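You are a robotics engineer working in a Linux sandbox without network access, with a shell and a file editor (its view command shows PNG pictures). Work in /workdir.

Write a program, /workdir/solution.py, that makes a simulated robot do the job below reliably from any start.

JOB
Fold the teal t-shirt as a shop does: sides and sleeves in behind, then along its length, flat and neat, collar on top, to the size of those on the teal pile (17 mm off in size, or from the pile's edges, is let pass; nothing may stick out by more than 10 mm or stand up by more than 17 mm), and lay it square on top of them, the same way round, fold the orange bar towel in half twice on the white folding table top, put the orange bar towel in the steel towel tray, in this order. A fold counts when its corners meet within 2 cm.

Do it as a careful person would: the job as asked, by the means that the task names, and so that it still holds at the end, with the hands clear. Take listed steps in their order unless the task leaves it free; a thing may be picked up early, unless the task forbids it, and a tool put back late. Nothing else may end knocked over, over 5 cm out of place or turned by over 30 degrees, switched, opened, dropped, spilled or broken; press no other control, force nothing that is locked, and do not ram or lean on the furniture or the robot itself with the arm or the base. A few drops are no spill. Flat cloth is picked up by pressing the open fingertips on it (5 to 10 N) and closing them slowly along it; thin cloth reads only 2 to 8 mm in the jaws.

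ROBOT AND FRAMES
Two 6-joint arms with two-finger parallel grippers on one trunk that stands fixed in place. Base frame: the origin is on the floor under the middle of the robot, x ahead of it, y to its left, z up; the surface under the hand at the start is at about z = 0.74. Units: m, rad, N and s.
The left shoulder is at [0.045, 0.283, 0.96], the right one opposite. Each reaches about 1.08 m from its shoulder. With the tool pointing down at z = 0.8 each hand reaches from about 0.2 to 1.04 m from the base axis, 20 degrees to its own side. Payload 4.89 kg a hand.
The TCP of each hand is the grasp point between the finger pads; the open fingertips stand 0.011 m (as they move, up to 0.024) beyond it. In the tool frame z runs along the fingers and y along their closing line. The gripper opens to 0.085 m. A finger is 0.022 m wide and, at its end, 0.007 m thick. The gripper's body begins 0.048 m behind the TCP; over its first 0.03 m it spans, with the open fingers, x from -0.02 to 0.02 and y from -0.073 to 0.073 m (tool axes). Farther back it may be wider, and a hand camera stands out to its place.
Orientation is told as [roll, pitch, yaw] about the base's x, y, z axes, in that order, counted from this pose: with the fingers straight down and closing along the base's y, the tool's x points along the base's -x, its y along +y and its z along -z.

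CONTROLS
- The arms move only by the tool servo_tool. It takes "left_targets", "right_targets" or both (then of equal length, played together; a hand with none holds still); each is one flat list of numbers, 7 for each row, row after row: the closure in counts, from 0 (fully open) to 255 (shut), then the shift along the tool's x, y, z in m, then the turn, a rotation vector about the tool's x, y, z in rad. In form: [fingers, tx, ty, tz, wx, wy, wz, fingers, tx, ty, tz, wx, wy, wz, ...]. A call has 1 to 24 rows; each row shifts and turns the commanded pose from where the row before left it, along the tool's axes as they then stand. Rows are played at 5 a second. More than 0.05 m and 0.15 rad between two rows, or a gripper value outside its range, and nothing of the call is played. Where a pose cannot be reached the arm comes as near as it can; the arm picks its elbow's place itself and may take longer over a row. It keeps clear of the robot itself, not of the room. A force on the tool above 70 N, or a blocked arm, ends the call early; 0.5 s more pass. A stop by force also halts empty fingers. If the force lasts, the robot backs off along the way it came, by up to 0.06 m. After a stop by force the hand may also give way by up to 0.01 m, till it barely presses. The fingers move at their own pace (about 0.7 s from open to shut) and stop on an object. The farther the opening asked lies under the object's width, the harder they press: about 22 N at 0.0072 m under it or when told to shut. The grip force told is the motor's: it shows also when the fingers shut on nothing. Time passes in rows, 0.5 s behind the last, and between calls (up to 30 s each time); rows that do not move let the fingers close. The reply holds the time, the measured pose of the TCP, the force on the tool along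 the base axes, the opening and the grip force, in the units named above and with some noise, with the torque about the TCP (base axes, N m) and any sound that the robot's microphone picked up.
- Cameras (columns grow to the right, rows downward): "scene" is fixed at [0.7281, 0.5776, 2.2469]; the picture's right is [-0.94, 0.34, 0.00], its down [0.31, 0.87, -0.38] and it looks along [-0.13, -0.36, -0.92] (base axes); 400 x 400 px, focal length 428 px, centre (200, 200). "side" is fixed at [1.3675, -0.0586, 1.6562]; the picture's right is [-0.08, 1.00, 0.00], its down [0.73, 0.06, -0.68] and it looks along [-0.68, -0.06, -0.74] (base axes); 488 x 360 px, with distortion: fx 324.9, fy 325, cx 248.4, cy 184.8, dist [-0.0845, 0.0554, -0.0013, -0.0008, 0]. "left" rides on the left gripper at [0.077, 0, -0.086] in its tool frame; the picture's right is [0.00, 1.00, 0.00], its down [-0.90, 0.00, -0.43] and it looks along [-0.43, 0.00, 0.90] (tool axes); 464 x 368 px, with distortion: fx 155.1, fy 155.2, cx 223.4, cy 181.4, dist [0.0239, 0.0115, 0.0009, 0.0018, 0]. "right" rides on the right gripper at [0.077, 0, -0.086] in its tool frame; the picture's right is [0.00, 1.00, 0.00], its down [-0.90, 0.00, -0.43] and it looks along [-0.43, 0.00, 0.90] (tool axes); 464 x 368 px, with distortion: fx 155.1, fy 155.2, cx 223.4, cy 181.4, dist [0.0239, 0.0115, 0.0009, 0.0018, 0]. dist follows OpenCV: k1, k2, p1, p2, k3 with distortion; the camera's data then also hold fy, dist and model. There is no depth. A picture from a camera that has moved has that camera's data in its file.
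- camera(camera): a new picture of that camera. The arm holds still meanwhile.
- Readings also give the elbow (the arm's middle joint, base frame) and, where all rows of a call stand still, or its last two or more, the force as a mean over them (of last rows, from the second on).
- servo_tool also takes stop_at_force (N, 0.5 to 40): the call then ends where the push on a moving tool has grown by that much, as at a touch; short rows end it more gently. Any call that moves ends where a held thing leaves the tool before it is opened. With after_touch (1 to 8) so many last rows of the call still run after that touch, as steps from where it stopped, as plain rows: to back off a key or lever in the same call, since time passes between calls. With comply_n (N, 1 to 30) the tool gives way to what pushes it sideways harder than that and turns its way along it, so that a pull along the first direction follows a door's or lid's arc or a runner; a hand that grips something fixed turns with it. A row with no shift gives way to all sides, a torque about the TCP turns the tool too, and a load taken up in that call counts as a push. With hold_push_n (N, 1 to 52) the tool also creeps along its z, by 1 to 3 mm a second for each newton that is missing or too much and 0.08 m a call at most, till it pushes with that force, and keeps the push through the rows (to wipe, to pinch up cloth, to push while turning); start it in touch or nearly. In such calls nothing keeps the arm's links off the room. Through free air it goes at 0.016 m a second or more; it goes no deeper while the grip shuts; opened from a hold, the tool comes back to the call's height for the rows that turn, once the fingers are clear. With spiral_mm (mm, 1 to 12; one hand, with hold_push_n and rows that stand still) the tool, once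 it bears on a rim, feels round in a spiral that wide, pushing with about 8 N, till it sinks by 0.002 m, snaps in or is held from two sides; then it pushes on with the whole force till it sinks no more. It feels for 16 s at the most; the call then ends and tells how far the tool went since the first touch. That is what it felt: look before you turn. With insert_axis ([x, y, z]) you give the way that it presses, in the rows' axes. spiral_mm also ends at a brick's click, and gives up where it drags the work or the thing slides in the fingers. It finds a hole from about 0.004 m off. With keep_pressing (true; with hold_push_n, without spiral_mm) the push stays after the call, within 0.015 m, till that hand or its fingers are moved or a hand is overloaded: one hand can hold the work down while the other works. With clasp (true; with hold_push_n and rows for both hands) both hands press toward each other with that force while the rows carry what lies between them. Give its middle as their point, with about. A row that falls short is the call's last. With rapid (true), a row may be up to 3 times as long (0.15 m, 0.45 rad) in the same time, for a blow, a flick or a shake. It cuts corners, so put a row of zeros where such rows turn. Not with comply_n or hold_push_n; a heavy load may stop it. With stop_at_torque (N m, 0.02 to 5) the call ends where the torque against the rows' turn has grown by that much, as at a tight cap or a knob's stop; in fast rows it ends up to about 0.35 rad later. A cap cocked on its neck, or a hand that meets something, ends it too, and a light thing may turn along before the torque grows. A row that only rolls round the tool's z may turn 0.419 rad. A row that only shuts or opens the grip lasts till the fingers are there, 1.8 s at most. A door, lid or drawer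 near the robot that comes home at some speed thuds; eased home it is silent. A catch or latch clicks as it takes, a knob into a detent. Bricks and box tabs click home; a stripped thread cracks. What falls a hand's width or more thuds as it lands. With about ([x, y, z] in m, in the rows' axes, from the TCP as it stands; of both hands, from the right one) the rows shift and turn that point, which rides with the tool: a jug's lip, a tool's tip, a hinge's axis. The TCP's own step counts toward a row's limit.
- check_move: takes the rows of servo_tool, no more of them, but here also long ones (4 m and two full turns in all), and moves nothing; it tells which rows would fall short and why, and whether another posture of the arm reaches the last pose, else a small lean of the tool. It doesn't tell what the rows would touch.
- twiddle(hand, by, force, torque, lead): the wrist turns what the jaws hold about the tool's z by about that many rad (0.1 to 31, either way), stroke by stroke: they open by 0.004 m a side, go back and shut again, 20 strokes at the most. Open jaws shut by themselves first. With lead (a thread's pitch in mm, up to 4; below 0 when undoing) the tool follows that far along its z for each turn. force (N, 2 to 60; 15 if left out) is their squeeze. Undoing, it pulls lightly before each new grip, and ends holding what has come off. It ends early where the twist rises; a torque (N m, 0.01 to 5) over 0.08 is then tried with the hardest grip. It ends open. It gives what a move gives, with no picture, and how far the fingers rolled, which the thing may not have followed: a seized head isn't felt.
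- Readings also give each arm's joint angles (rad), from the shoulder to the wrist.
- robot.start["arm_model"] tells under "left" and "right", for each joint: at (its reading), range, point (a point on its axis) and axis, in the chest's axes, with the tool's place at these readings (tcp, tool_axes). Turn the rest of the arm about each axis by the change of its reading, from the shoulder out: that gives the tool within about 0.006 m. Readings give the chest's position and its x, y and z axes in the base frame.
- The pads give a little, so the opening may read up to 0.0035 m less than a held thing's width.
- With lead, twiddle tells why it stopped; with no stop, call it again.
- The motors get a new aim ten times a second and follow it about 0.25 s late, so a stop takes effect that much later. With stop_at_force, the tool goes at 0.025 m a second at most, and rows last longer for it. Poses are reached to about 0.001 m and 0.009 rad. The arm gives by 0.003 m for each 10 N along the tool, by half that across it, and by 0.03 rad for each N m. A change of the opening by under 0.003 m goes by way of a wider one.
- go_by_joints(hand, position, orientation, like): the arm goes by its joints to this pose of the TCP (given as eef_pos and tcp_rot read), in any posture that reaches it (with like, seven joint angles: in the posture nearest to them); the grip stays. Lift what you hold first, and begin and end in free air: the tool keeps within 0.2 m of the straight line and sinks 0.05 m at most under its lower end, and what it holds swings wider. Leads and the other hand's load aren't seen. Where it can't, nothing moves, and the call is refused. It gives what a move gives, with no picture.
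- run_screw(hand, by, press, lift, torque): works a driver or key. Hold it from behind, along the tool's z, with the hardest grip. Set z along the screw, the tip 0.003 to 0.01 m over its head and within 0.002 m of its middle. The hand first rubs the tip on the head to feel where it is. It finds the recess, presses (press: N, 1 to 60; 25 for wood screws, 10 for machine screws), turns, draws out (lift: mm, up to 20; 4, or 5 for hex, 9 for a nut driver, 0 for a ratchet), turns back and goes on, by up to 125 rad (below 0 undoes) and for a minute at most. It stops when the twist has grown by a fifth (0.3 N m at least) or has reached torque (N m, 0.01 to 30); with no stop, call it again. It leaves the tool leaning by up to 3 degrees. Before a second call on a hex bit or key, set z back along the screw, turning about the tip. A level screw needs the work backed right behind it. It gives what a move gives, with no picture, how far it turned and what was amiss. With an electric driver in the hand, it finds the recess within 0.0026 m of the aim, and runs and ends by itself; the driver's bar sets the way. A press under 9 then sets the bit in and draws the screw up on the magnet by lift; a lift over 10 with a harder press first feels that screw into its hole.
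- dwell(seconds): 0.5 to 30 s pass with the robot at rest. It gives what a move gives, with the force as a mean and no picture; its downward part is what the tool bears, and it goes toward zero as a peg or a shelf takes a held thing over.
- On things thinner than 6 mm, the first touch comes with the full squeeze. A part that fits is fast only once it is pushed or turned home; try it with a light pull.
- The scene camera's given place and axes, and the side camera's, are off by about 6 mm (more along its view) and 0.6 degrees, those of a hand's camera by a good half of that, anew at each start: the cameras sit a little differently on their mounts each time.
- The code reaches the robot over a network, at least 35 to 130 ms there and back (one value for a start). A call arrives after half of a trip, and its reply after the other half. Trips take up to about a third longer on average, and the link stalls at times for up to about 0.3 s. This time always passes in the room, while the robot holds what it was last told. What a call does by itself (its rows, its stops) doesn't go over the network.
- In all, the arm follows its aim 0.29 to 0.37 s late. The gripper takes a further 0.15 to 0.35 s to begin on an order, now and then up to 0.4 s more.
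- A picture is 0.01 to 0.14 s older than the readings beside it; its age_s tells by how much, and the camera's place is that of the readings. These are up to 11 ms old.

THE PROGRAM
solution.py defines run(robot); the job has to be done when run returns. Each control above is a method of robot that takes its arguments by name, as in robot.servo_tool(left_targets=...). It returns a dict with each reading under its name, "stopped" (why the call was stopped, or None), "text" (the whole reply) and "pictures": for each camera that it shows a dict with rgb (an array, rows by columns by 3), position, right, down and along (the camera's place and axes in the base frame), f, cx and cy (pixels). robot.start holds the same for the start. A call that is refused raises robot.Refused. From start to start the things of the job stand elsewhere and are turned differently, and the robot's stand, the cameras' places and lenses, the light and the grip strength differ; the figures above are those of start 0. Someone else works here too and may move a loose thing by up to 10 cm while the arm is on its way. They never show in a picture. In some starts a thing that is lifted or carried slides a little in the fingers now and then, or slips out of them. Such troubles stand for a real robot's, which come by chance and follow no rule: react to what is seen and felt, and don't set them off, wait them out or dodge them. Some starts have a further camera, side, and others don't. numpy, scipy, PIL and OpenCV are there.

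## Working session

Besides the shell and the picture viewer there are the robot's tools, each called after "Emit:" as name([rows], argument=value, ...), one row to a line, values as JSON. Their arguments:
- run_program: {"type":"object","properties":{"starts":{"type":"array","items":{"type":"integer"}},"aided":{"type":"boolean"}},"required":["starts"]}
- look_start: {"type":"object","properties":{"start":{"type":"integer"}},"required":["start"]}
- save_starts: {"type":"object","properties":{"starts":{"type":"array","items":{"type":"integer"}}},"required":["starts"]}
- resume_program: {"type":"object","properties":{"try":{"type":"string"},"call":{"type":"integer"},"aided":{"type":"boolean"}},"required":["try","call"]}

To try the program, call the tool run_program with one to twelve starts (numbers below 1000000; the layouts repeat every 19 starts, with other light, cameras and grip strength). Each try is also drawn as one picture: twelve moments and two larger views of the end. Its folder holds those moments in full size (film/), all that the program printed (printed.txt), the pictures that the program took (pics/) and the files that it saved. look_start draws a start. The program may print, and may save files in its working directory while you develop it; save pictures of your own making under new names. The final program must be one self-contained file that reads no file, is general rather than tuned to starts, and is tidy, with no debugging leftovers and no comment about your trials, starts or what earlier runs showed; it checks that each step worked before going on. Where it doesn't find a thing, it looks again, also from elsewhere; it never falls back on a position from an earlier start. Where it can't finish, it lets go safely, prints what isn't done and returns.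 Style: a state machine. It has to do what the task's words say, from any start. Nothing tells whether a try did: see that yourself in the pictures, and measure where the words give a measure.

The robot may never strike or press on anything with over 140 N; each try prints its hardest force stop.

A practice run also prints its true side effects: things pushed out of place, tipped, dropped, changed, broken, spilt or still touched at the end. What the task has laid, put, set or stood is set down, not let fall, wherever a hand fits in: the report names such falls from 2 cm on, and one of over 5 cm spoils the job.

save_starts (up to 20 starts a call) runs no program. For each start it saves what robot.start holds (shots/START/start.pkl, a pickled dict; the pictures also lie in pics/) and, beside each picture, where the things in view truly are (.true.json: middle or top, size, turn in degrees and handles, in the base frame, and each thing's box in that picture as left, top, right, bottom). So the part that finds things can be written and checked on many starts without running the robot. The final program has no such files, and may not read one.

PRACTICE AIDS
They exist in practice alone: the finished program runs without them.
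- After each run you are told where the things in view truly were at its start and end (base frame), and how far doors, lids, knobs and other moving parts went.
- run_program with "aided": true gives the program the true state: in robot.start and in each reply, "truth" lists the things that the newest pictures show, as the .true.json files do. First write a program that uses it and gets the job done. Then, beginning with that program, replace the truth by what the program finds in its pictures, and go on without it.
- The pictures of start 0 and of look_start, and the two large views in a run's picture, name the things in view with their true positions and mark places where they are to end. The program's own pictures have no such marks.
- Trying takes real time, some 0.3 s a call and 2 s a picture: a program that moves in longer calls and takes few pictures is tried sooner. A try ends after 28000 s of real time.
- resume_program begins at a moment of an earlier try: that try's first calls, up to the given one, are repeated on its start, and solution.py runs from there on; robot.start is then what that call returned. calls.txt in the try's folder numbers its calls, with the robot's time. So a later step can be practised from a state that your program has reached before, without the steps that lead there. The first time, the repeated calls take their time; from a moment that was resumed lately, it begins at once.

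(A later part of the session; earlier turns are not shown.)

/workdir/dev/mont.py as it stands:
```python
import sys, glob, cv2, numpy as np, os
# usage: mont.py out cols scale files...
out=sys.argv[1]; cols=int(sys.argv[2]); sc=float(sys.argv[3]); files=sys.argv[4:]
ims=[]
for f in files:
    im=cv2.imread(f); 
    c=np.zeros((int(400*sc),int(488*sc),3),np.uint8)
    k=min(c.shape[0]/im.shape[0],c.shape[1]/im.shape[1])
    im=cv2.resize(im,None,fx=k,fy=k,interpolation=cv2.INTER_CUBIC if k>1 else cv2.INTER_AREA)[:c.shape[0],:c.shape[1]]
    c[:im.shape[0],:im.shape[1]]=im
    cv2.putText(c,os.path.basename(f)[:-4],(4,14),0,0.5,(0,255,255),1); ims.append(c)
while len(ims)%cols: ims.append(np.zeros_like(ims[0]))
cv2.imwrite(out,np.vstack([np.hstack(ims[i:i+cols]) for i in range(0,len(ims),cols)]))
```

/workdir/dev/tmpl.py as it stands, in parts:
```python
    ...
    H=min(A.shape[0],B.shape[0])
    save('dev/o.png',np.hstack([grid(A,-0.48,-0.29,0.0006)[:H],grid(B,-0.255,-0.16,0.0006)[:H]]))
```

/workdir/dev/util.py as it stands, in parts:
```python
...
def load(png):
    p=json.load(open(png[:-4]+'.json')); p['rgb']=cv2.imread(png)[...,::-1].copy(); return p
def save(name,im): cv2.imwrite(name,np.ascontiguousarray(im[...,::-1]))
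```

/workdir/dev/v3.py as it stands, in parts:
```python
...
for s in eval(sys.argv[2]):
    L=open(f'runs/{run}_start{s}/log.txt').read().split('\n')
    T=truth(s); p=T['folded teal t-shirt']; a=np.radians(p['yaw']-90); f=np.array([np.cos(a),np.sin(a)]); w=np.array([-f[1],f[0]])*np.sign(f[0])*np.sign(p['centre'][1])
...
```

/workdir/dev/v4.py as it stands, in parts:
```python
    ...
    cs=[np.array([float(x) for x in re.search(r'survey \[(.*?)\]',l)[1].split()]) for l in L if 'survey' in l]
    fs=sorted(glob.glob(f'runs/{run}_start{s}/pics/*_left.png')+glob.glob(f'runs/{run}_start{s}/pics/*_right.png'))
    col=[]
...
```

Emit:
run_program(starts=[0,1,2,4,6,7,8,9,10,12,13,14], aided=true)

```text
start 0: the program crashed; ended at 291 s after 114 calls; force stops 0; side effects: none; picture: runs/007_start0/film.png
truly, at the start (base frame, m): teal t-shirt middle [0.689, 0.05, 0.742]; orange bar towel middle [0.774, -0.39, 0.741]; white folding table top top [0.62, 0.05, 0.74], turned 90.0 degrees; towel tray top [0.432, 0.435, 0.744], turned -90.0 degrees; folded teal t-shirt middle [0.74, 0.412, 0.771], turned 119.0 degrees; folded teal t-shirt middle [0.738, 0.423, 0.75], turned 116.0 degrees; steel towel tray middle [0.432, 0.435, 0.75], turned -90.0 degrees
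truly, at the end (base frame, m): teal t-shirt middle [0.848, 0.422, 0.8]; orange bar towel middle [0.632, -0.057, 0.746]; white folding table top top [0.62, 0.05, 0.74], turned 90.0 degrees; towel tray top [0.432, 0.435, 0.744], turned -90.0 degrees
Traceback (most recent call last):
  File "solution.py", line 585, in run
    towel_job(A, T, V)
    ~~~~~~~~~^^^^^^^^^
  File "solution.py", line 547, in towel_job
    fit = box_of(survey(A, ph, fit.origin, "orange", 0.744, 0.28), 0.336, 0.129, [fit.angle])
  File "solution.py", line 468, in box_of
    ends = [fit.edge(0, k * length / 2, (-0.4 * width, 0.4 * width)) for k in (1, -1)]
            ~~~~~~~~^^^^^^^^^^^^^^^^^^^^^^^^^^^^^^^^^^^^^^^^^^^^^^^^
  File "solution.py", line 357, in edge
    raise Trouble("an edge is not where it should be")
<run_path>.Trouble: an edge is not where it should be

During handling of the above exception, another exception occurred:

Traceback (most recent call last):
  File "solution.py", line 587, in run
    show(A, "TROUBLE %s" % e)
    ~~~~^^^^^^^^^^^^^^^^^^^^^
  File "solution.py", line 387, in show
    print(tag, "t=%.1f real=%.0f" % (r["time"], time.time() - T0), r["stopped"] or "", *["| %s %s w%.1f f%.0f Fz%.1f" % (h[0], np.round(A.measured(h)[:6], 3).tolist(), 1000 * A.width(h), r[h + "_grip_force"], A.push(h)) for h in hands])
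                                     ~^^^^^^^^
KeyError: 'time'

start 1: the program ran to its end; ended at 108 s after 44 calls; force stops 0; side effects: none; picture: runs/007_start1/film.png
truly, at the start (base frame, m): teal t-shirt middle [0.661, -0.05, 0.742]; orange bar towel middle [0.619, 0.413, 0.741]; white folding table top top [0.73, -0.05, 0.74], turned -90.0 degrees; towel tray top [0.885, -0.49, 0.744], turned 56.0 degrees; folded teal t-shirt middle [0.581, -0.372, 0.771], turned -100.0 degrees; folded teal t-shirt middle [0.577, -0.384, 0.75], turned -103.0 degrees
truly, at the end (base frame, m): teal t-shirt middle [0.481, -0.425, 0.797]; orange bar towel middle [0.618, 0.03, 0.742]; white folding table top top [0.73, -0.05, 0.74], turned -90.0 degrees; towel tray top [0.885, -0.49, 0.744], turned 56.0 degrees; folded teal t-shirt middle [0.581, -0.372, 0.771], turned -100.0 degrees; folded teal t-shirt middle [0.577, -0.384, 0.75], turned -103.0 degrees
TROUBLE stopped in row 3 (right hand): the held thing left the tool; the commanded pose is now the measured one

start 2: the program ran to its end; ended at 233 s after 95 calls; force stops 0; side effects: none; picture: runs/007_start2/film.png
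truly, at the start (base frame, m): teal t-shirt middle [0.739, -0.05, 0.742]; orange bar towel middle [0.785, -0.514, 0.741]; white folding table top top [0.67, -0.05, 0.74], turned 90.0 degrees; towel tray top [0.543, 0.374, 0.744], turned 8.0 degrees; folded teal t-shirt middle [0.834, 0.295, 0.771], turned 94.0 degrees; folded teal t-shirt middle [0.832, 0.301, 0.75], turned 92.0 degrees; steel towel tray middle [0.543, 0.374, 0.75], turned 8.0 degrees
truly, at the end (base frame, m): teal t-shirt middle [0.841, 0.454, 0.765]; orange bar towel middle [0.637, -0.056, 0.746]; white folding table top top [0.67, -0.05, 0.74], turned 90.0 degrees; towel tray top [0.543, 0.374, 0.744], turned 8.0 degrees; steel towel tray middle [0.543, 0.374, 0.75], turned 8.0 degrees
TROUBLE stopped in row 1 (left hand): the held thing left the tool; the commanded pose is now the measured one

start 4: the program ran to its end; ended at 220 s after 87 calls; force stops 0; side effects: none; picture: runs/007_start4/film.png
truly, at the start (base frame, m): teal t-shirt middle [0.639, 0.1, 0.742]; orange bar towel middle [0.689, -0.357, 0.741]; white folding table top top [0.57, 0.1, 0.74], turned 90.0 degrees; towel tray top [0.428, 0.576, 0.744], turned 92.0 degrees; folded teal t-shirt middle [0.697, 0.438, 0.771], turned 79.0 degrees; folded teal t-shirt middle [0.7, 0.449, 0.75], turned 76.0 degrees
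truly, at the end (base frame, m): teal t-shirt middle [0.865, 0.416, 0.779]; orange bar towel middle [0.594, -0.056, 0.745]; white folding table top top [0.57, 0.1, 0.74], turned 90.0 degrees; towel tray top [0.428, 0.576, 0.744], turned 92.0 degrees; steel towel tray middle [0.428, 0.576, 0.75], turned 92.0 degrees; folded teal t-shirt middle [0.697, 0.438, 0.771], turned 79.0 degrees; folded teal t-shirt middle [0.7, 0.449, 0.75], turned 76.0 degrees
TROUBLE stopped in row 1 (left hand): the held thing left the tool; the commanded pose is now the measured one

start 6: the program ran to its end; ended at 67 s after 24 calls; force stops 0; side effects: none; picture: runs/007_start6/film.png
truly, at the start (base frame, m): teal t-shirt middle [0.689, 0.05, 0.742]; orange bar towel middle [0.761, -0.377, 0.741]; white folding table top top [0.62, 0.05, 0.74], turned 90.0 degrees; towel tray top [0.437, 0.504, 0.744], turned 108.0 degrees; folded teal t-shirt middle [0.774, 0.404, 0.771], turned 82.0 degrees; folded teal t-shirt middle [0.777, 0.418, 0.75], turned 80.0 degrees; steel towel tray middle [0.437, 0.504, 0.75], turned 108.0 degrees
truly, at the end (base frame, m): teal t-shirt middle [0.85, 0.425, 0.809]; orange bar towel middle [0.607, -0.092, 0.749]; white folding table top top [0.62, 0.05, 0.74], turned 90.0 degrees; towel tray top [0.437, 0.504, 0.744], turned 108.0 degrees; steel towel tray middle [0.437, 0.504, 0.75], turned 108.0 degrees; folded teal t-shirt middle [0.774, 0.404, 0.771], turned 82.0 degrees
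TROUBLE stopped in row 5 (left hand): the held thing left the tool; the commanded pose is now the measured one

start 7: the program crashed; ended at 255 s after 115 calls; force stops 0; side effects: none; picture: runs/007_start7/film.png
truly, at the start (base frame, m): teal t-shirt middle [0.661, -0.05, 0.742]; orange bar towel middle [0.634, 0.403, 0.741]; white folding table top top [0.73, -0.05, 0.74], turned -90.0 degrees; towel tray top [0.846, -0.523, 0.744], turned 116.0 degrees; folded teal t-shirt middle [0.549, -0.399, 0.771], turned -81.0 degrees; folded teal t-shirt middle [0.551, -0.402, 0.75], turned -84.0 degrees
truly, at the end (base frame, m): teal t-shirt middle [0.478, -0.421, 0.807]; orange bar towel middle [0.656, 0.063, 0.748]; white folding table top top [0.73, -0.05, 0.74], turned -90.0 degrees; towel tray top [0.846, -0.523, 0.744], turned 116.0 degrees
Traceback (most recent call last):
  File "solution.py", line 585, in run
    towel_job(A, T, V)
    ~~~~~~~~~^^^^^^^^^
  File "solution.py", line 547, in towel_job
    fit = box_of(survey(A, ph, fit.origin, "orange", 0.744, 0.28), 0.336, 0.129, [fit.angle])
  File "solution.py", line 468, in box_of
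    ends = [fit.edge(0, k * length / 2, (-0.4 * width, 0.4 * width)) for k in (1, -1)]
            ~~~~~~~~^^^^^^^^^^^^^^^^^^^^^^^^^^^^^^^^^^^^^^^^^^^^^^^^
  File "solution.py", line 357, in edge
    raise Trouble("an edge is not where it should be")
<run_path>.Trouble: an edge is not where it should be

During handling of the above exception, another exception occurred:

Traceback (most recent call last):
  File "solution.py", line 587, in run
    show(A, "TROUBLE %s" % e)
    ~~~~^^^^^^^^^^^^^^^^^^^^^
  File "solution.py", line 387, in show
    print(tag, "t=%.1f real=%.0f" % (r["time"], time.time() - T0), r["stopped"] or "", *["| %s %s w%.1f f%.0f Fz%.1f" % (h[0], np.round(A.measured(h)[:6], 3).tolist(), 1000 * A.width(h), r[h + "_grip_force"], A.push(h)) for h in hands])
                                     ~^^^^^^^^
KeyError: 'time'

start 8: the program ran to its end; ended at 112 s after 47 calls; force stops 0; side effects: none; picture: runs/007_start8/film.png
truly, at the start (base frame, m): teal t-shirt middle [0.639, 0.0, 0.742]; orange bar towel middle [0.68, -0.456, 0.741]; white folding table top top [0.57, 0.0, 0.74], turned 90.0 degrees; towel tray top [0.426, 0.453, 0.744], turned -144.0 degrees; folded teal t-shirt middle [0.738, 0.384, 0.771], turned 106.0 degrees; folded teal t-shirt middle [0.736, 0.386, 0.75], turned 103.0 degrees
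truly, at the end (base frame, m): teal t-shirt middle [0.875, 0.427, 0.787]; orange bar towel middle [0.643, -0.033, 0.744]; white folding table top top [0.57, 0.0, 0.74], turned 90.0 degrees; towel tray top [0.426, 0.453, 0.744], turned -144.0 degrees; steel towel tray middle [0.426, 0.453, 0.75], turned -144.0 degrees; folded teal t-shirt middle [0.738, 0.384, 0.771], turned 106.0 degrees; folded teal t-shirt middle [0.736, 0.386, 0.75], turned 103.0 degrees
TROUBLE stopped in row 1 (left hand): the held thing left the tool; the commanded pose is now the measured one

start 9: the program crashed; ended at 283 s after 114 calls; force stops 0; side effects: none; picture: runs/007_start9/film.png
truly, at the start (base frame, m): teal t-shirt middle [0.689, 0.1, 0.742]; orange bar towel middle [0.746, -0.328, 0.741]; white folding table top top [0.62, 0.1, 0.74], turned 90.0 degrees; towel tray top [0.491, 0.531, 0.744], turned -64.0 degrees; folded teal t-shirt middle [0.779, 0.421, 0.771], turned 92.0 degrees; folded teal t-shirt middle [0.779, 0.429, 0.75], turned 90.0 degrees
truly, at the end (base frame, m): teal t-shirt middle [0.85, 0.418, 0.808]; orange bar towel middle [0.627, -0.052, 0.747]; white folding table top top [0.62, 0.1, 0.74], turned 90.0 degrees; towel tray top [0.491, 0.531, 0.744], turned -64.0 degrees
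Traceback (most recent call last):
  File "solution.py", line 585, in run
    towel_job(A, T, V)
    ~~~~~~~~~^^^^^^^^^
  File "solution.py", line 547, in towel_job
    fit = box_of(survey(A, ph, fit.origin, "orange", 0.744, 0.28), 0.336, 0.129, [fit.angle])
  File "solution.py", line 468, in box_of
    ends = [fit.edge(0, k * length / 2, (-0.4 * width, 0.4 * width)) for k in (1, -1)]
            ~~~~~~~~^^^^^^^^^^^^^^^^^^^^^^^^^^^^^^^^^^^^^^^^^^^^^^^^
  File "solution.py", line 357, in edge
    raise Trouble("an edge is not where it should be")
<run_path>.Trouble: an edge is not where it should be

During handling of the above exception, another exception occurred:

Traceback (most recent call last):
  File "solution.py", line 587, in run
    show(A, "TROUBLE %s" % e)
    ~~~~^^^^^^^^^^^^^^^^^^^^^
  File "solution.py", line 387, in show
    print(tag, "t=%.1f real=%.0f" % (r["time"], time.time() - T0), r["stopped"] or "", *["| %s %s w%.1f f%.0f Fz%.1f" % (h[0], np.round(A.measured(h)[:6], 3).tolist(), 1000 * A.width(h), r[h + "_grip_force"], A.push(h)) for h in hands])
                                     ~^^^^^^^^
KeyError: 'time'

start 10: the program ran to its end; ended at 306 s after 121 calls; force stops 0; side effects: none; picture: runs/007_start10/film.png
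truly, at the start (base frame, m): teal t-shirt middle [0.661, -0.05, 0.742]; orange bar towel middle [0.637, 0.411, 0.741]; white folding table top top [0.73, -0.05, 0.74], turned -90.0 degrees; towel tray top [0.906, -0.454, 0.744], turned 64.0 degrees; folded teal t-shirt middle [0.565, -0.38, 0.771], turned -75.0 degrees; folded teal t-shirt middle [0.567, -0.383, 0.75], turned -77.0 degrees
truly, at the end (base frame, m): teal t-shirt middle [0.478, -0.421, 0.802]; orange bar towel middle [0.63, 0.059, 0.746]; white folding table top top [0.73, -0.05, 0.74], turned -90.0 degrees; towel tray top [0.906, -0.454, 0.744], turned 64.0 degrees; folded teal t-shirt middle [0.565, -0.38, 0.771], turned -75.0 degrees; folded teal t-shirt middle [0.567, -0.383, 0.75], turned -77.0 degrees
TROUBLE stopped in row 3 (right hand): the held thing left the tool; the commanded pose is now the measured one

start 12: the program crashed; ended at 139 s after 56 calls; force stops 0; side effects: none; picture: runs/007_start12/film.png
truly, at the start (base frame, m): teal t-shirt middle [0.639, 0.05, 0.742]; orange bar towel middle [0.684, -0.429, 0.741]; white folding table top top [0.57, 0.05, 0.74], turned 90.0 degrees; towel tray top [0.419, 0.468, 0.744], turned 23.0 degrees; folded teal t-shirt middle [0.732, 0.397, 0.771], turned 88.0 degrees; folded teal t-shirt middle [0.733, 0.407, 0.75], turned 86.0 degrees; steel towel tray middle [0.419, 0.468, 0.75], turned 23.0 degrees
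truly, at the end (base frame, m): teal t-shirt middle [0.852, 0.416, 0.794]; orange bar towel middle [0.547, -0.045, 0.745]; white folding table top top [0.57, 0.05, 0.74], turned 90.0 degrees; towel tray top [0.419, 0.468, 0.744], turned 23.0 degrees; steel towel tray middle [0.419, 0.468, 0.75], turned 23.0 degrees; folded teal t-shirt middle [0.732, 0.397, 0.771], turned 88.0 degrees; folded teal t-shirt middle [0.733, 0.407, 0.75], turned 86.0 degrees
Traceback (most recent call last):
  File "solution.py", line 585, in run
    towel_job(A, T, V)
    ~~~~~~~~~^^^^^^^^^
  File "solution.py", line 575, in towel_job
    survey(A, ph, tray, "orange", 0.75, 0.25)
    ~~~~~~^^^^^^^^^^^^^^^^^^^^^^^^^^^^^^^^^^^
  File "solution.py", line 402, in survey
    blobs.append(min(view.blobs(colour), key=lambda b: np.linalg.norm(b.centre - centre)))
                 ~~~^^^^^^^^^^^^^^^^^^^^^^^^^^^^^^^^^^^^^^^^^^^^^^^^^^^^^^^^^^^^^^^^^^^^^
ValueError: min() iterable argument is empty

start 13: the program ran to its end; ended at 140 s after 58 calls; force stops 0; side effects: none; picture: runs/007_start13/film.png
truly, at the start (base frame, m): teal t-shirt middle [0.689, 0.1, 0.742]; orange bar towel middle [0.77, -0.373, 0.741]; white folding table top top [0.62, 0.1, 0.74], turned 90.0 degrees; towel tray top [0.503, 0.538, 0.744], turned 88.0 degrees; folded teal t-shirt middle [0.76, 0.492, 0.771], turned 90.0 degrees; folded teal t-shirt middle [0.761, 0.502, 0.75], turned 87.0 degrees; steel towel tray middle [0.503, 0.538, 0.75], turned 88.0 degrees
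truly, at the end (base frame, m): teal t-shirt middle [0.847, 0.41, 0.792]; orange bar towel middle [0.518, 0.535, 0.751]; white folding table top top [0.62, 0.1, 0.74], turned 90.0 degrees; towel tray top [0.503, 0.538, 0.744], turned 88.0 degrees; steel towel tray middle [0.503, 0.538, 0.75], turned 88.0 degrees; folded teal t-shirt middle [0.76, 0.492, 0.771], turned 90.0 degrees; folded teal t-shirt middle [0.761, 0.502, 0.75], turned 87.0 degrees

start 14: the program ran to its end; ended at 135 s after 58 calls; force stops 0; side effects: none; picture: runs/007_start14/film.png
truly, at the start (base frame, m): teal t-shirt middle [0.739, -0.001, 0.742]; orange bar towel middle [0.775, -0.437, 0.741]; white folding table top top [0.67, 0.0, 0.74], turned 90.0 degrees; towel tray top [0.553, 0.425, 0.744], turned 3.0 degrees; folded teal t-shirt middle [0.873, 0.297, 0.771], turned 91.0 degrees; steel towel tray middle [0.553, 0.425, 0.75], turned 3.0 degrees; folded teal t-shirt middle [0.874, 0.306, 0.75], turned 88.0 degrees
truly, at the end (base frame, m): teal t-shirt middle [0.852, 0.427, 0.783]; orange bar towel middle [0.54, 0.427, 0.75]; white folding table top top [0.67, 0.0, 0.74], turned 90.0 degrees; towel tray top [0.553, 0.425, 0.744], turned 3.0 degrees; steel towel tray middle [0.553, 0.425, 0.75], turned 3.0 degrees
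```

```bash
cd /workdir; for s in 0 1 2 4 6 7 8 9 10 12 13 14; do echo "== $s $(head -1 runs/007_start$s/log.txt)"; awk '/^slid/{f=1} f' runs/007_start$s/log.txt | grep -E "^(pinch|TRIAL|TROUBLE|up|half|laid)" | sed -E 's/\[[-0-9., ]+\] w/w/g; s/real=[0-9]+//; s/t=[0-9.]+//; s/; the commanded.*one//; s/ +/ /g; s/ Fz[-0-9.]+//g' | tr '\n' ' ' | sed 's/TRIAL/\n  /g'; echo; done
```

```text
== 0 {'k': 0, 'e': 1, 'c': 2, 'endlean': 0.5, 'a': 0.03, 'span': 0.13, 'traylean': 0, 'lab': 1}
pinch | l w5.0 f2 | r w5.1 f3 laid | l w2.0 f22 | r w2.2 f22 
   edge0 0.043000000000000003 {} pinch | l w6.8 f12 up | l w6.4 f11 
   edge1 0.043000000000000003 {'rise': 0.002} pinch | l w1.9 f22 up | l w1.9 f22 
   edge2 0.043000000000000003 {'rise': 0.002, 'anchor': 1} pinch | l w2.0 f22 up | l w2.0 f22 
   edge3 0.043000000000000003 {'tilt': 0.09, 'anchor': 1, 'push': 12} pinch | l w2.2 f5 up | l w2.1 f4 
   mid0 0.05 {'push': 7, 'slow': False} pinch | l w4.8 f5 up | l w4.6 f4 
   mid1 0.05 {'push': 7} pinch | l w7.2 f7 up | l w6.8 f6 
   mid2 0.05 {'push': 14} pinch | l w5.8 f6 up | l w3.0 f22 
   mid3 0.05 {'push': 3} pinch | l w12.1 f21 up | l w11.6 f21 
   mid4 0.08 {'push': 7} pinch | l w6.8 f7 up | l w3.9 f22 
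   mid5 0.05 {'push': 22} pinch | l w2.7 f22 up | l w2.7 f22 
== 1 {'k': 1, 'e': 2, 'c': 1, 'endlean': 0.0, 'a': 0.03, 'span': 0.13, 'traylean': 0.4, 'lab': 1}
pinch | r w2.3 f33 | l w1.9 f33 laid | l w1.9 f33 | r w2.3 f33 
   edge1 0.043000000000000003 {'rise': 0.002} pinch | r w8.9 f32 up | r w8.8 f30 
   edge2 0.043000000000000003 {'rise': 0.002, 'anchor': 1} pinch | r w0.3 f33 TROUBLE stopped in row 3 (right hand): the held thing left the tool | l w85.4 f0 | r w0.2 f27 
== 2 {'k': 2, 'e': 3, 'c': 0, 'endlean': 0.8, 'a': 0.03, 'span': 0.13, 'traylean': 0, 'lab': 1}
pinch | l w2.3 f16 | r w1.9 f40 laid | l w2.3 f15 | r w1.9 f41 
   edge2 0.043000000000000003 {'rise': 0.002, 'anchor': 1} pinch | l w7.1 f22 up | l w7.1 f21 
   edge3 0.043000000000000003 {'tilt': 0.09, 'anchor': 1, 'push': 12} pinch | l w7.9 f14 up | l w1.4 f41 
   edge0 0.043000000000000003 {} pinch | l w3.6 f6 up | l w3.6 f5 
   edge1 0.043000000000000003 {'rise': 0.002} pinch | l w6.2 f10 up | l w1.6 f41 
   mid2 0.05 {'push': 14} pinch | l w4.9 f9 up | l w2.4 f41 
   mid3 0.05 {'push': 3} pinch | l w10.4 f40 up | l w10.4 f40 
   mid4 0.08 {'push': 7} pinch | l w6.9 f11 up | l w6.9 f11 
   mid5 0.05 {'push': 22} pinch | l w5.7 f8 up | l w2.1 f41 TROUBLE stopped in row 1 (left hand): the held thing left the tool | l w49.9 f0 | r w85.1 f0 
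== 4 {'k': 3, 'e': 1, 'c': 3, 'endlean': 0.5, 'a': 0.03, 'span': 0.13, 'traylean': 0.4, 'lab': 1}
pinch | l w3.6 f4 | r w4.4 f4 laid | l w2.3 f23 | r w2.3 f23 
   edge3 0.043000000000000003 {'tilt': 0.09, 'anchor': 1, 'push': 12} pinch | l w2.5 f23 up | l w2.5 f22 
   edge0 0.043000000000000003 {} pinch | l w1.5 f23 up | l w1.3 f23 
   edge1 0.043000000000000003 {'rise': 0.002} pinch | l w3.3 f23 up | l w3.3 f23 
   edge2 0.043000000000000003 {'rise': 0.002, 'anchor': 1} pinch | l w6.6 f7 up | l w1.6 f23 
   mid3 0.05 {'push': 3} pinch | l w5.3 f4 up | l w2.3 f23 
   mid4 0.08 {'push': 7} pinch | l w4.1 f23 up | l w3.8 f23 
   mid5 0.05 {'push': 22} pinch | l w6.7 f7 up | l w3.5 f23 TROUBLE stopped in row 1 (left hand): the held thing left the tool | l w49.6 f0 | r w85.0 f0 
== 6 {'k': 4, 'e': 2, 'c': 2, 'endlean': 0.5, 'a': 0.03, 'span': 0.115, 'traylean': 0, 'lab': 1}
pinch | r w1.7 f25 | l w5.7 f3 TROUBLE stopped in row 5 (left hand): the held thing left the tool | l w0.0 f23 | r w1.7 f25 
== 7 {'k': 5, 'e': 3, 'c': 1, 'endlean': 0.0, 'a': 0.03, 'span': 0.115, 'traylean': 0.4, 'lab': 1}
pinch | r w1.9 f22 | l w1.8 f22 laid | l w1.8 f22 | r w1.9 f23 
   edge1 0.043000000000000003 {'rise': 0.002} pinch | r w4.2 f4 up | r w2.4 f23 
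   edge2 0.043000000000000003 {'rise': 0.002, 'anchor': 1} pinch | r w1.4 f23 up | r w0.7 f23 
   edge3 0.043000000000000003 {'tilt': 0.09, 'anchor': 1, 'push': 12} pinch | r w6.0 f4 up | r w2.6 f23 
   edge0 0.043000000000000003 {} pinch | r w6.0 f13 up | r w2.4 f23 
   mid5 0.05 {'push': 22} pinch stopped in row 8 (right hand): the held thing left the tool | r w35.0 f0 up | r w0.1 f19 
   mid0 0.05 {'push': 7, 'slow': False} pinch | r w5.5 f4 up | r w2.8 f23 
   mid1 0.05 {'push': 7} pinch | r w11.8 f22 up | r w11.8 f21 
   mid2 0.05 {'push': 14} pinch | r w10.6 f21 up | r w8.5 f16 
   mid3 0.05 {'push': 3} pinch | r w10.7 f22 up | r w10.5 f23 
   mid4 0.08 {'push': 7} pinch | r w3.9 f6 up | r w3.7 f6 
== 8 {'k': 6, 'e': 1, 'c': 0, 'endlean': 0.8, 'a': 0.025, 'span': 0.115, 'traylean': 0, 'lab': 1}
pinch | r w2.2 f21 | l w2.0 f21 laid | l w2.0 f21 | r w2.2 f20 
   edge2 0.043000000000000003 {'rise': 0.002, 'anchor': 1} pinch | l w7.5 f12 up | l w7.5 f12 
   edge3 0.043000000000000003 {'tilt': 0.09, 'anchor': 1, 'push': 12} pinch | l w4.1 f3 up | l w2.4 f20 TROUBLE stopped in row 1 (left hand): the held thing left the tool | l w41.0 f0 | r w84.9 f0 
== 9 {'k': 7, 'e': 2, 'c': 3, 'endlean': 0.5, 'a': 0.025, 'span': 0.115, 'traylean': 0.4, 'lab': 1}
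pinch | r w2.2 f4 | l w5.9 f2 laid | l w2.3 f24 | r w2.2 f5 
   edge3 0.043000000000000003 {'tilt': 0.09, 'anchor': 1, 'push': 12} pinch | l w5.2 f4 up | l w1.9 f24 
   edge0 0.043000000000000003 {} pinch | l w0.0 f20 up | l w0.0 f19 
   edge1 0.043000000000000003 {'rise': 0.002} pinch | l w4.3 f6 up | l w2.0 f23 
   edge2 0.043000000000000003 {'rise': 0.002, 'anchor': 1} pinch | l w2.6 f3 up | l w2.6 f3 
   mid1 0.05 {'push': 7} pinch | l w4.7 f6 up | l w4.7 f6 
   mid2 0.05 {'push': 14} pinch | l w7.0 f7 up | l w4.7 f23 
   mid3 0.05 {'push': 3} pinch | l w4.9 f24 up | l w4.4 f24 
   mid4 0.08 {'push': 7} pinch | l w9.4 f19 up | l w7.6 f15 
   mid5 0.05 {'push': 22} pinch stopped in row 6 (left hand): the held thing left the tool | l w39.8 f0 up | l w3.4 f24 
   mid0 0.05 {'push': 7, 'slow': False} pinch | l w2.9 f6 up | l w2.2 f5 
== 10 {'k': 8, 'e': 3, 'c': 2, 'endlean': 0.5, 'a': 0.025, 'span': 0.145, 'traylean': 0, 'lab': 1}
pinch | r w2.4 f27 | l w2.2 f27 laid | l w2.2 f27 | r w2.4 f27 
   edge0 0.043000000000000003 {} pinch | r w4.1 f4 up | r w2.4 f27 
   edge1 0.043000000000000003 {'rise': 0.002} pinch | r w3.9 f5 up | r w1.8 f27 
   edge2 0.043000000000000003 {'rise': 0.002, 'anchor': 1} pinch | r w4.1 f4 up | r w1.6 f27 
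   edge3 0.043000000000000003 {'tilt': 0.09, 'anchor': 1, 'push': 12} pinch | r w6.1 f7 up | r w1.8 f26 
   mid2 0.05 {'push': 14} pinch | r w4.1 f4 up | r w2.5 f27 
   mid3 0.05 {'push': 3} pinch | r w3.0 f6 up | r w3.0 f6 
   mid4 0.08 {'push': 7} pinch | r w3.2 f27 up | r w3.2 f27 
   mid5 0.05 {'push': 22} pinch | r w3.1 f27 up | r w3.1 f26 
   mid0 0.05 {'push': 7, 'slow': False} pinch | r w5.8 f2 up | r w2.5 f27 
   mid1 0.05 {'push': 7} pinch | r w5.2 f4 up | r w3.3 f27 pinch | r w5.3 f4 TROUBLE stopped in row 3 (right hand): the held thing left the tool | l w85.2 f0 | r w0.0 f22 
== 12 {'k': 9, 'e': 1, 'c': 1, 'endlean': 0.0, 'a': 0.025, 'span': 0.145, 'traylean': 0.4, 'lab': 0}
pinch | l w2.5 f23 | r w2.3 f23 laid | l w2.5 f23 | r w2.3 f23 pinch | l w7.7 f8 half | l w2.0 f24 laid | l w2.0 f22 pinch | l w0.2 f0 up | l w0.2 f0 laid | l w0.2 f0 
== 13 {'k': 10, 'e': 2, 'c': 0, 'endlean': 0.8, 'a': 0.025, 'span': 0.145, 'traylean': 0, 'lab': 0}
pinch | l w3.0 f9 | r w2.2 f20 laid | l w3.0 f9 | r w2.2 f20 pinch | l w6.2 f14 half | l w3.0 f6 laid | l w2.7 f6 pinch | l w7.2 f7 up | l w3.1 f21 laid | l w3.2 f21 
== 14 {'k': 11, 'e': 3, 'c': 3, 'endlean': 0.5, 'a': 0.025, 'span': 0.145, 'traylean': 0.4, 'lab': 0}
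pinch | l w2.6 f22 | r w2.8 f18 laid | l w2.6 f21 | r w2.8 f17 pinch | l w2.9 f9 half | l w2.4 f8 laid | l w2.4 f8 pinch | l w6.4 f20 up | l w2.7 f11 laid | l w2.7 f11 
```

```bash
cd /workdir && cat > dev/v6.py <<'E'
import sys,glob,re; sys.path.insert(0,'dev')
from tmpl import *
run=sys.argv[1]; kind=sys.argv[3]; rows=[]
for s in eval(sys.argv[2]):
    L=open(f'runs/{run}_start{s}/log.txt').read()
    tr=re.findall(r'TRIAL (\w+).*?\npinch.*?w([\d.]+) f(\d+).*?\nup.*?w([\d.]+) f(\d+)',L)
    fs=sorted(glob.glob(f'runs/{run}_start{s}/pics/*_left.png')+glob.glob(f'runs/{run}_start{s}/pics/*_right.png'))[2+4:]
    N=6 if kind=='mid' else 4
    row=[np.zeros((240,260,3),np.uint8) for _ in range(N)]
    for t,f in zip(tr,fs):
        if not t[0].startswith(kind): continue
        im=cv2.resize(load(f)['rgb'][130:300,131:315],(260,240),interpolation=cv2.INTER_CUBIC); im=np.clip((im/255.)**0.7*255,0,255).astype(np.uint8)
        cv2.putText(im,f'{s} {t[0]} {t[1]}/{t[2]} {t[3]}/{t[4]}',(4,16),0,0.5,(255,255,0),2); row[int(t[0][-1])]=im
    rows.append(np.hstack(row))
save('dev/o.png',np.vstack(rows))
E
python3 dev/v6.py 007 "[0,2,4,7,9,10]" mid
```

```text
(no output)
```

View /workdir/dev/o.png

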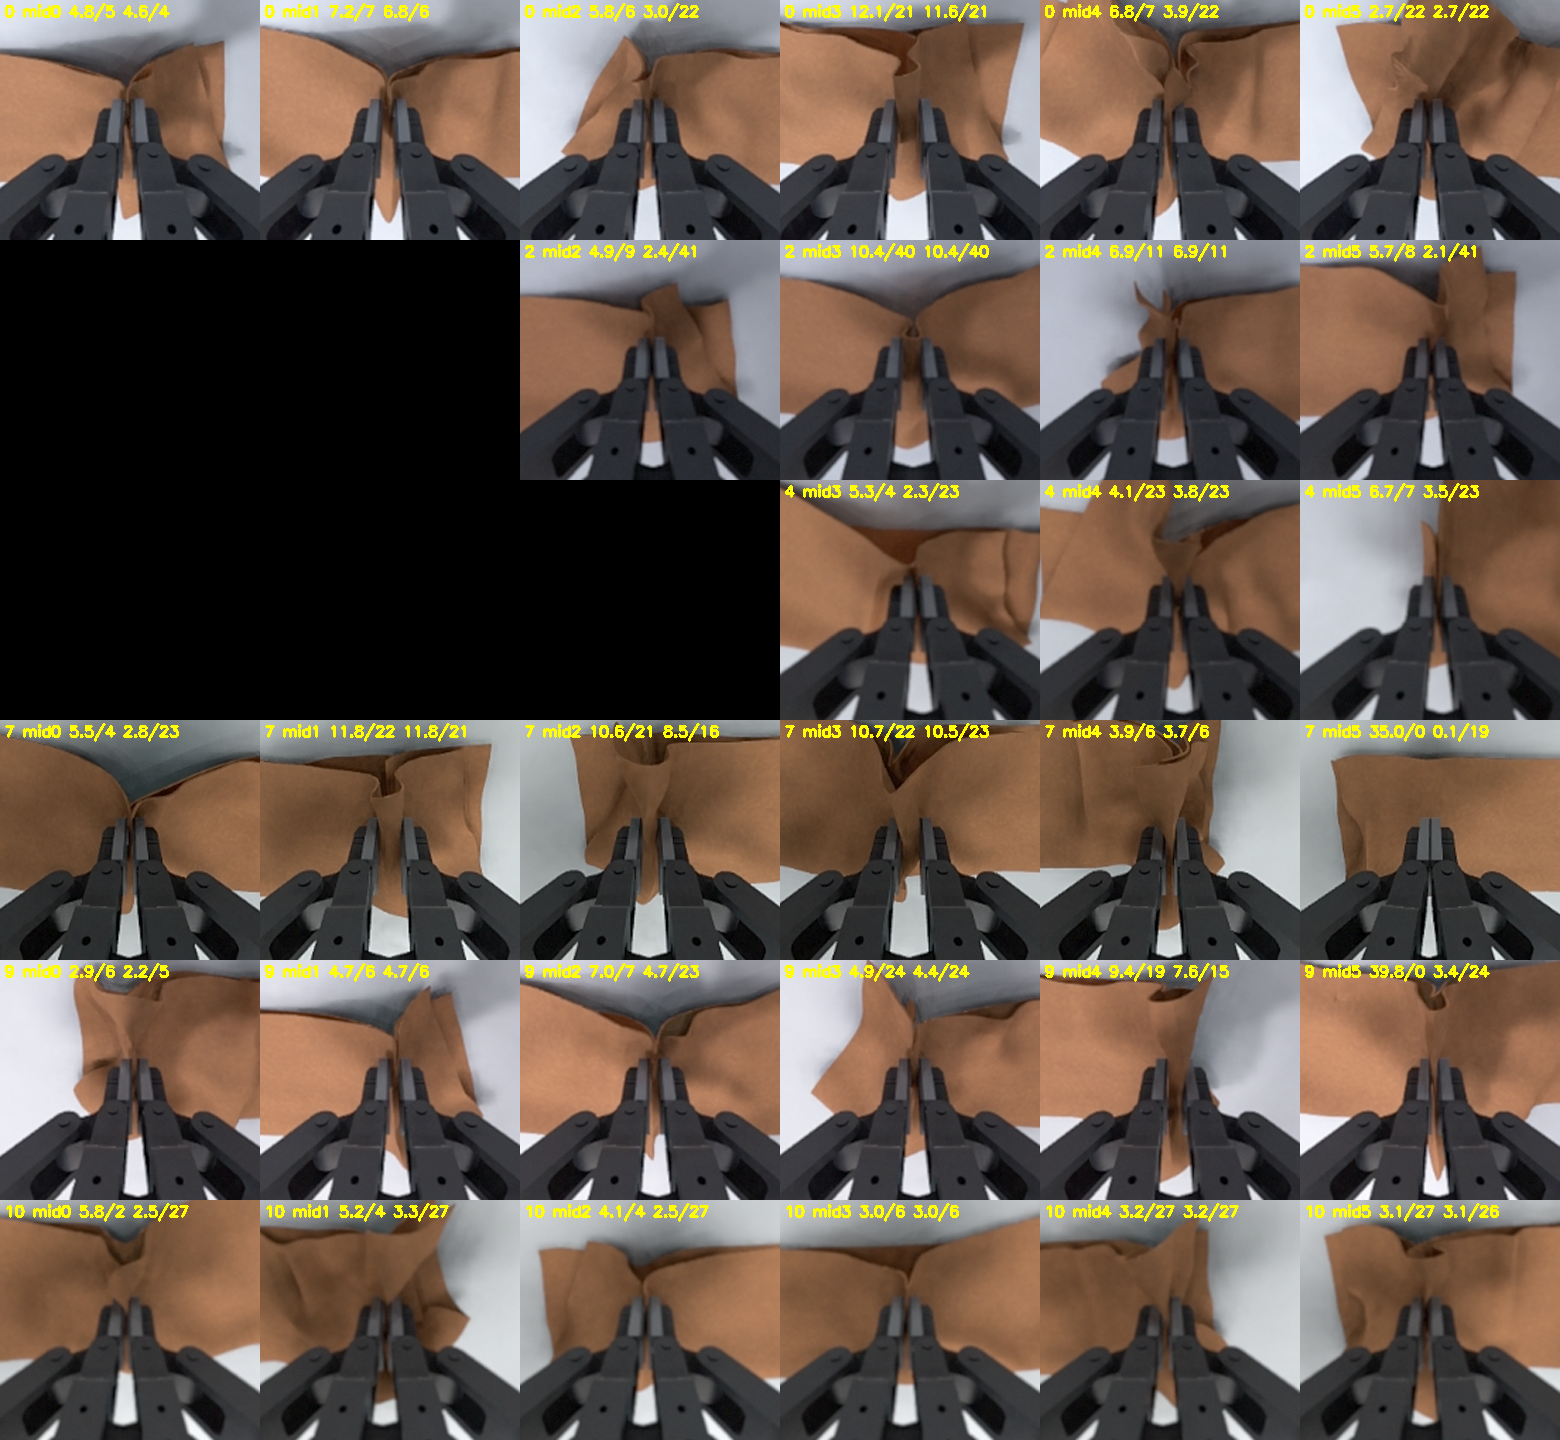

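```bash
cd /workdir && python3 dev/v6.py 007 "[0,2,4,7,9,10,8,1]" edge && python3 -c "
import cv2,numpy as np
a=cv2.imread('dev/o.png'); cv2.imwrite('dev/o.png',np.hstack([a[:960],a[960:]]))"; for s in 12 13 14; do ls runs/007_start$s/pics/*left.png | tail -12 | tr '\n' ' '; echo; done
python3 dev/mont.py dev/m.png 5 0.8 $(for s in 12 13 14; do ls runs/007_start$s/pics/*left.png | sed -n '2p;4,6p;8,10p'; ls runs/007_start$s/pics/*side.png | tail -1;  ls runs/007_start$s/pics/*left.png | tail -1;  ls runs/007_start$s/pics/*left.png | tail -1; done)
```

```text
runs/007_start12/pics/000_left.png runs/007_start12/pics/037_left.png runs/007_start12/pics/040_left.png runs/007_start12/pics/046_left.png runs/007_start12/pics/048_left.png runs/007_start12/pics/054_left.png runs/007_start12/pics/057_left.png runs/007_start12/pics/063_left.png runs/007_start12/pics/068_left.png runs/007_start12/pics/074_left.png 
runs/007_start13/pics/000_left.png runs/007_start13/pics/037_left.png runs/007_start13/pics/040_left.png runs/007_start13/pics/046_left.png runs/007_start13/pics/048_left.png runs/007_start13/pics/054_left.png runs/007_start13/pics/057_left.png runs/007_start13/pics/063_left.png runs/007_start13/pics/068_left.png runs/007_start13/pics/073_left.png runs/007_start13/pics/076_left.png 
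runs/007_start14/pics/000_left.png runs/007_start14/pics/037_left.png runs/007_start14/pics/040_left.png runs/007_start14/pics/046_left.png runs/007_start14/pics/048_left.png runs/007_start14/pics/054_left.png runs/007_start14/pics/057_left.png runs/007_start14/pics/063_left.png runs/007_start14/pics/068_left.png runs/007_start14/pics/073_left.png runs/007_start14/pics/076_left.png 
```

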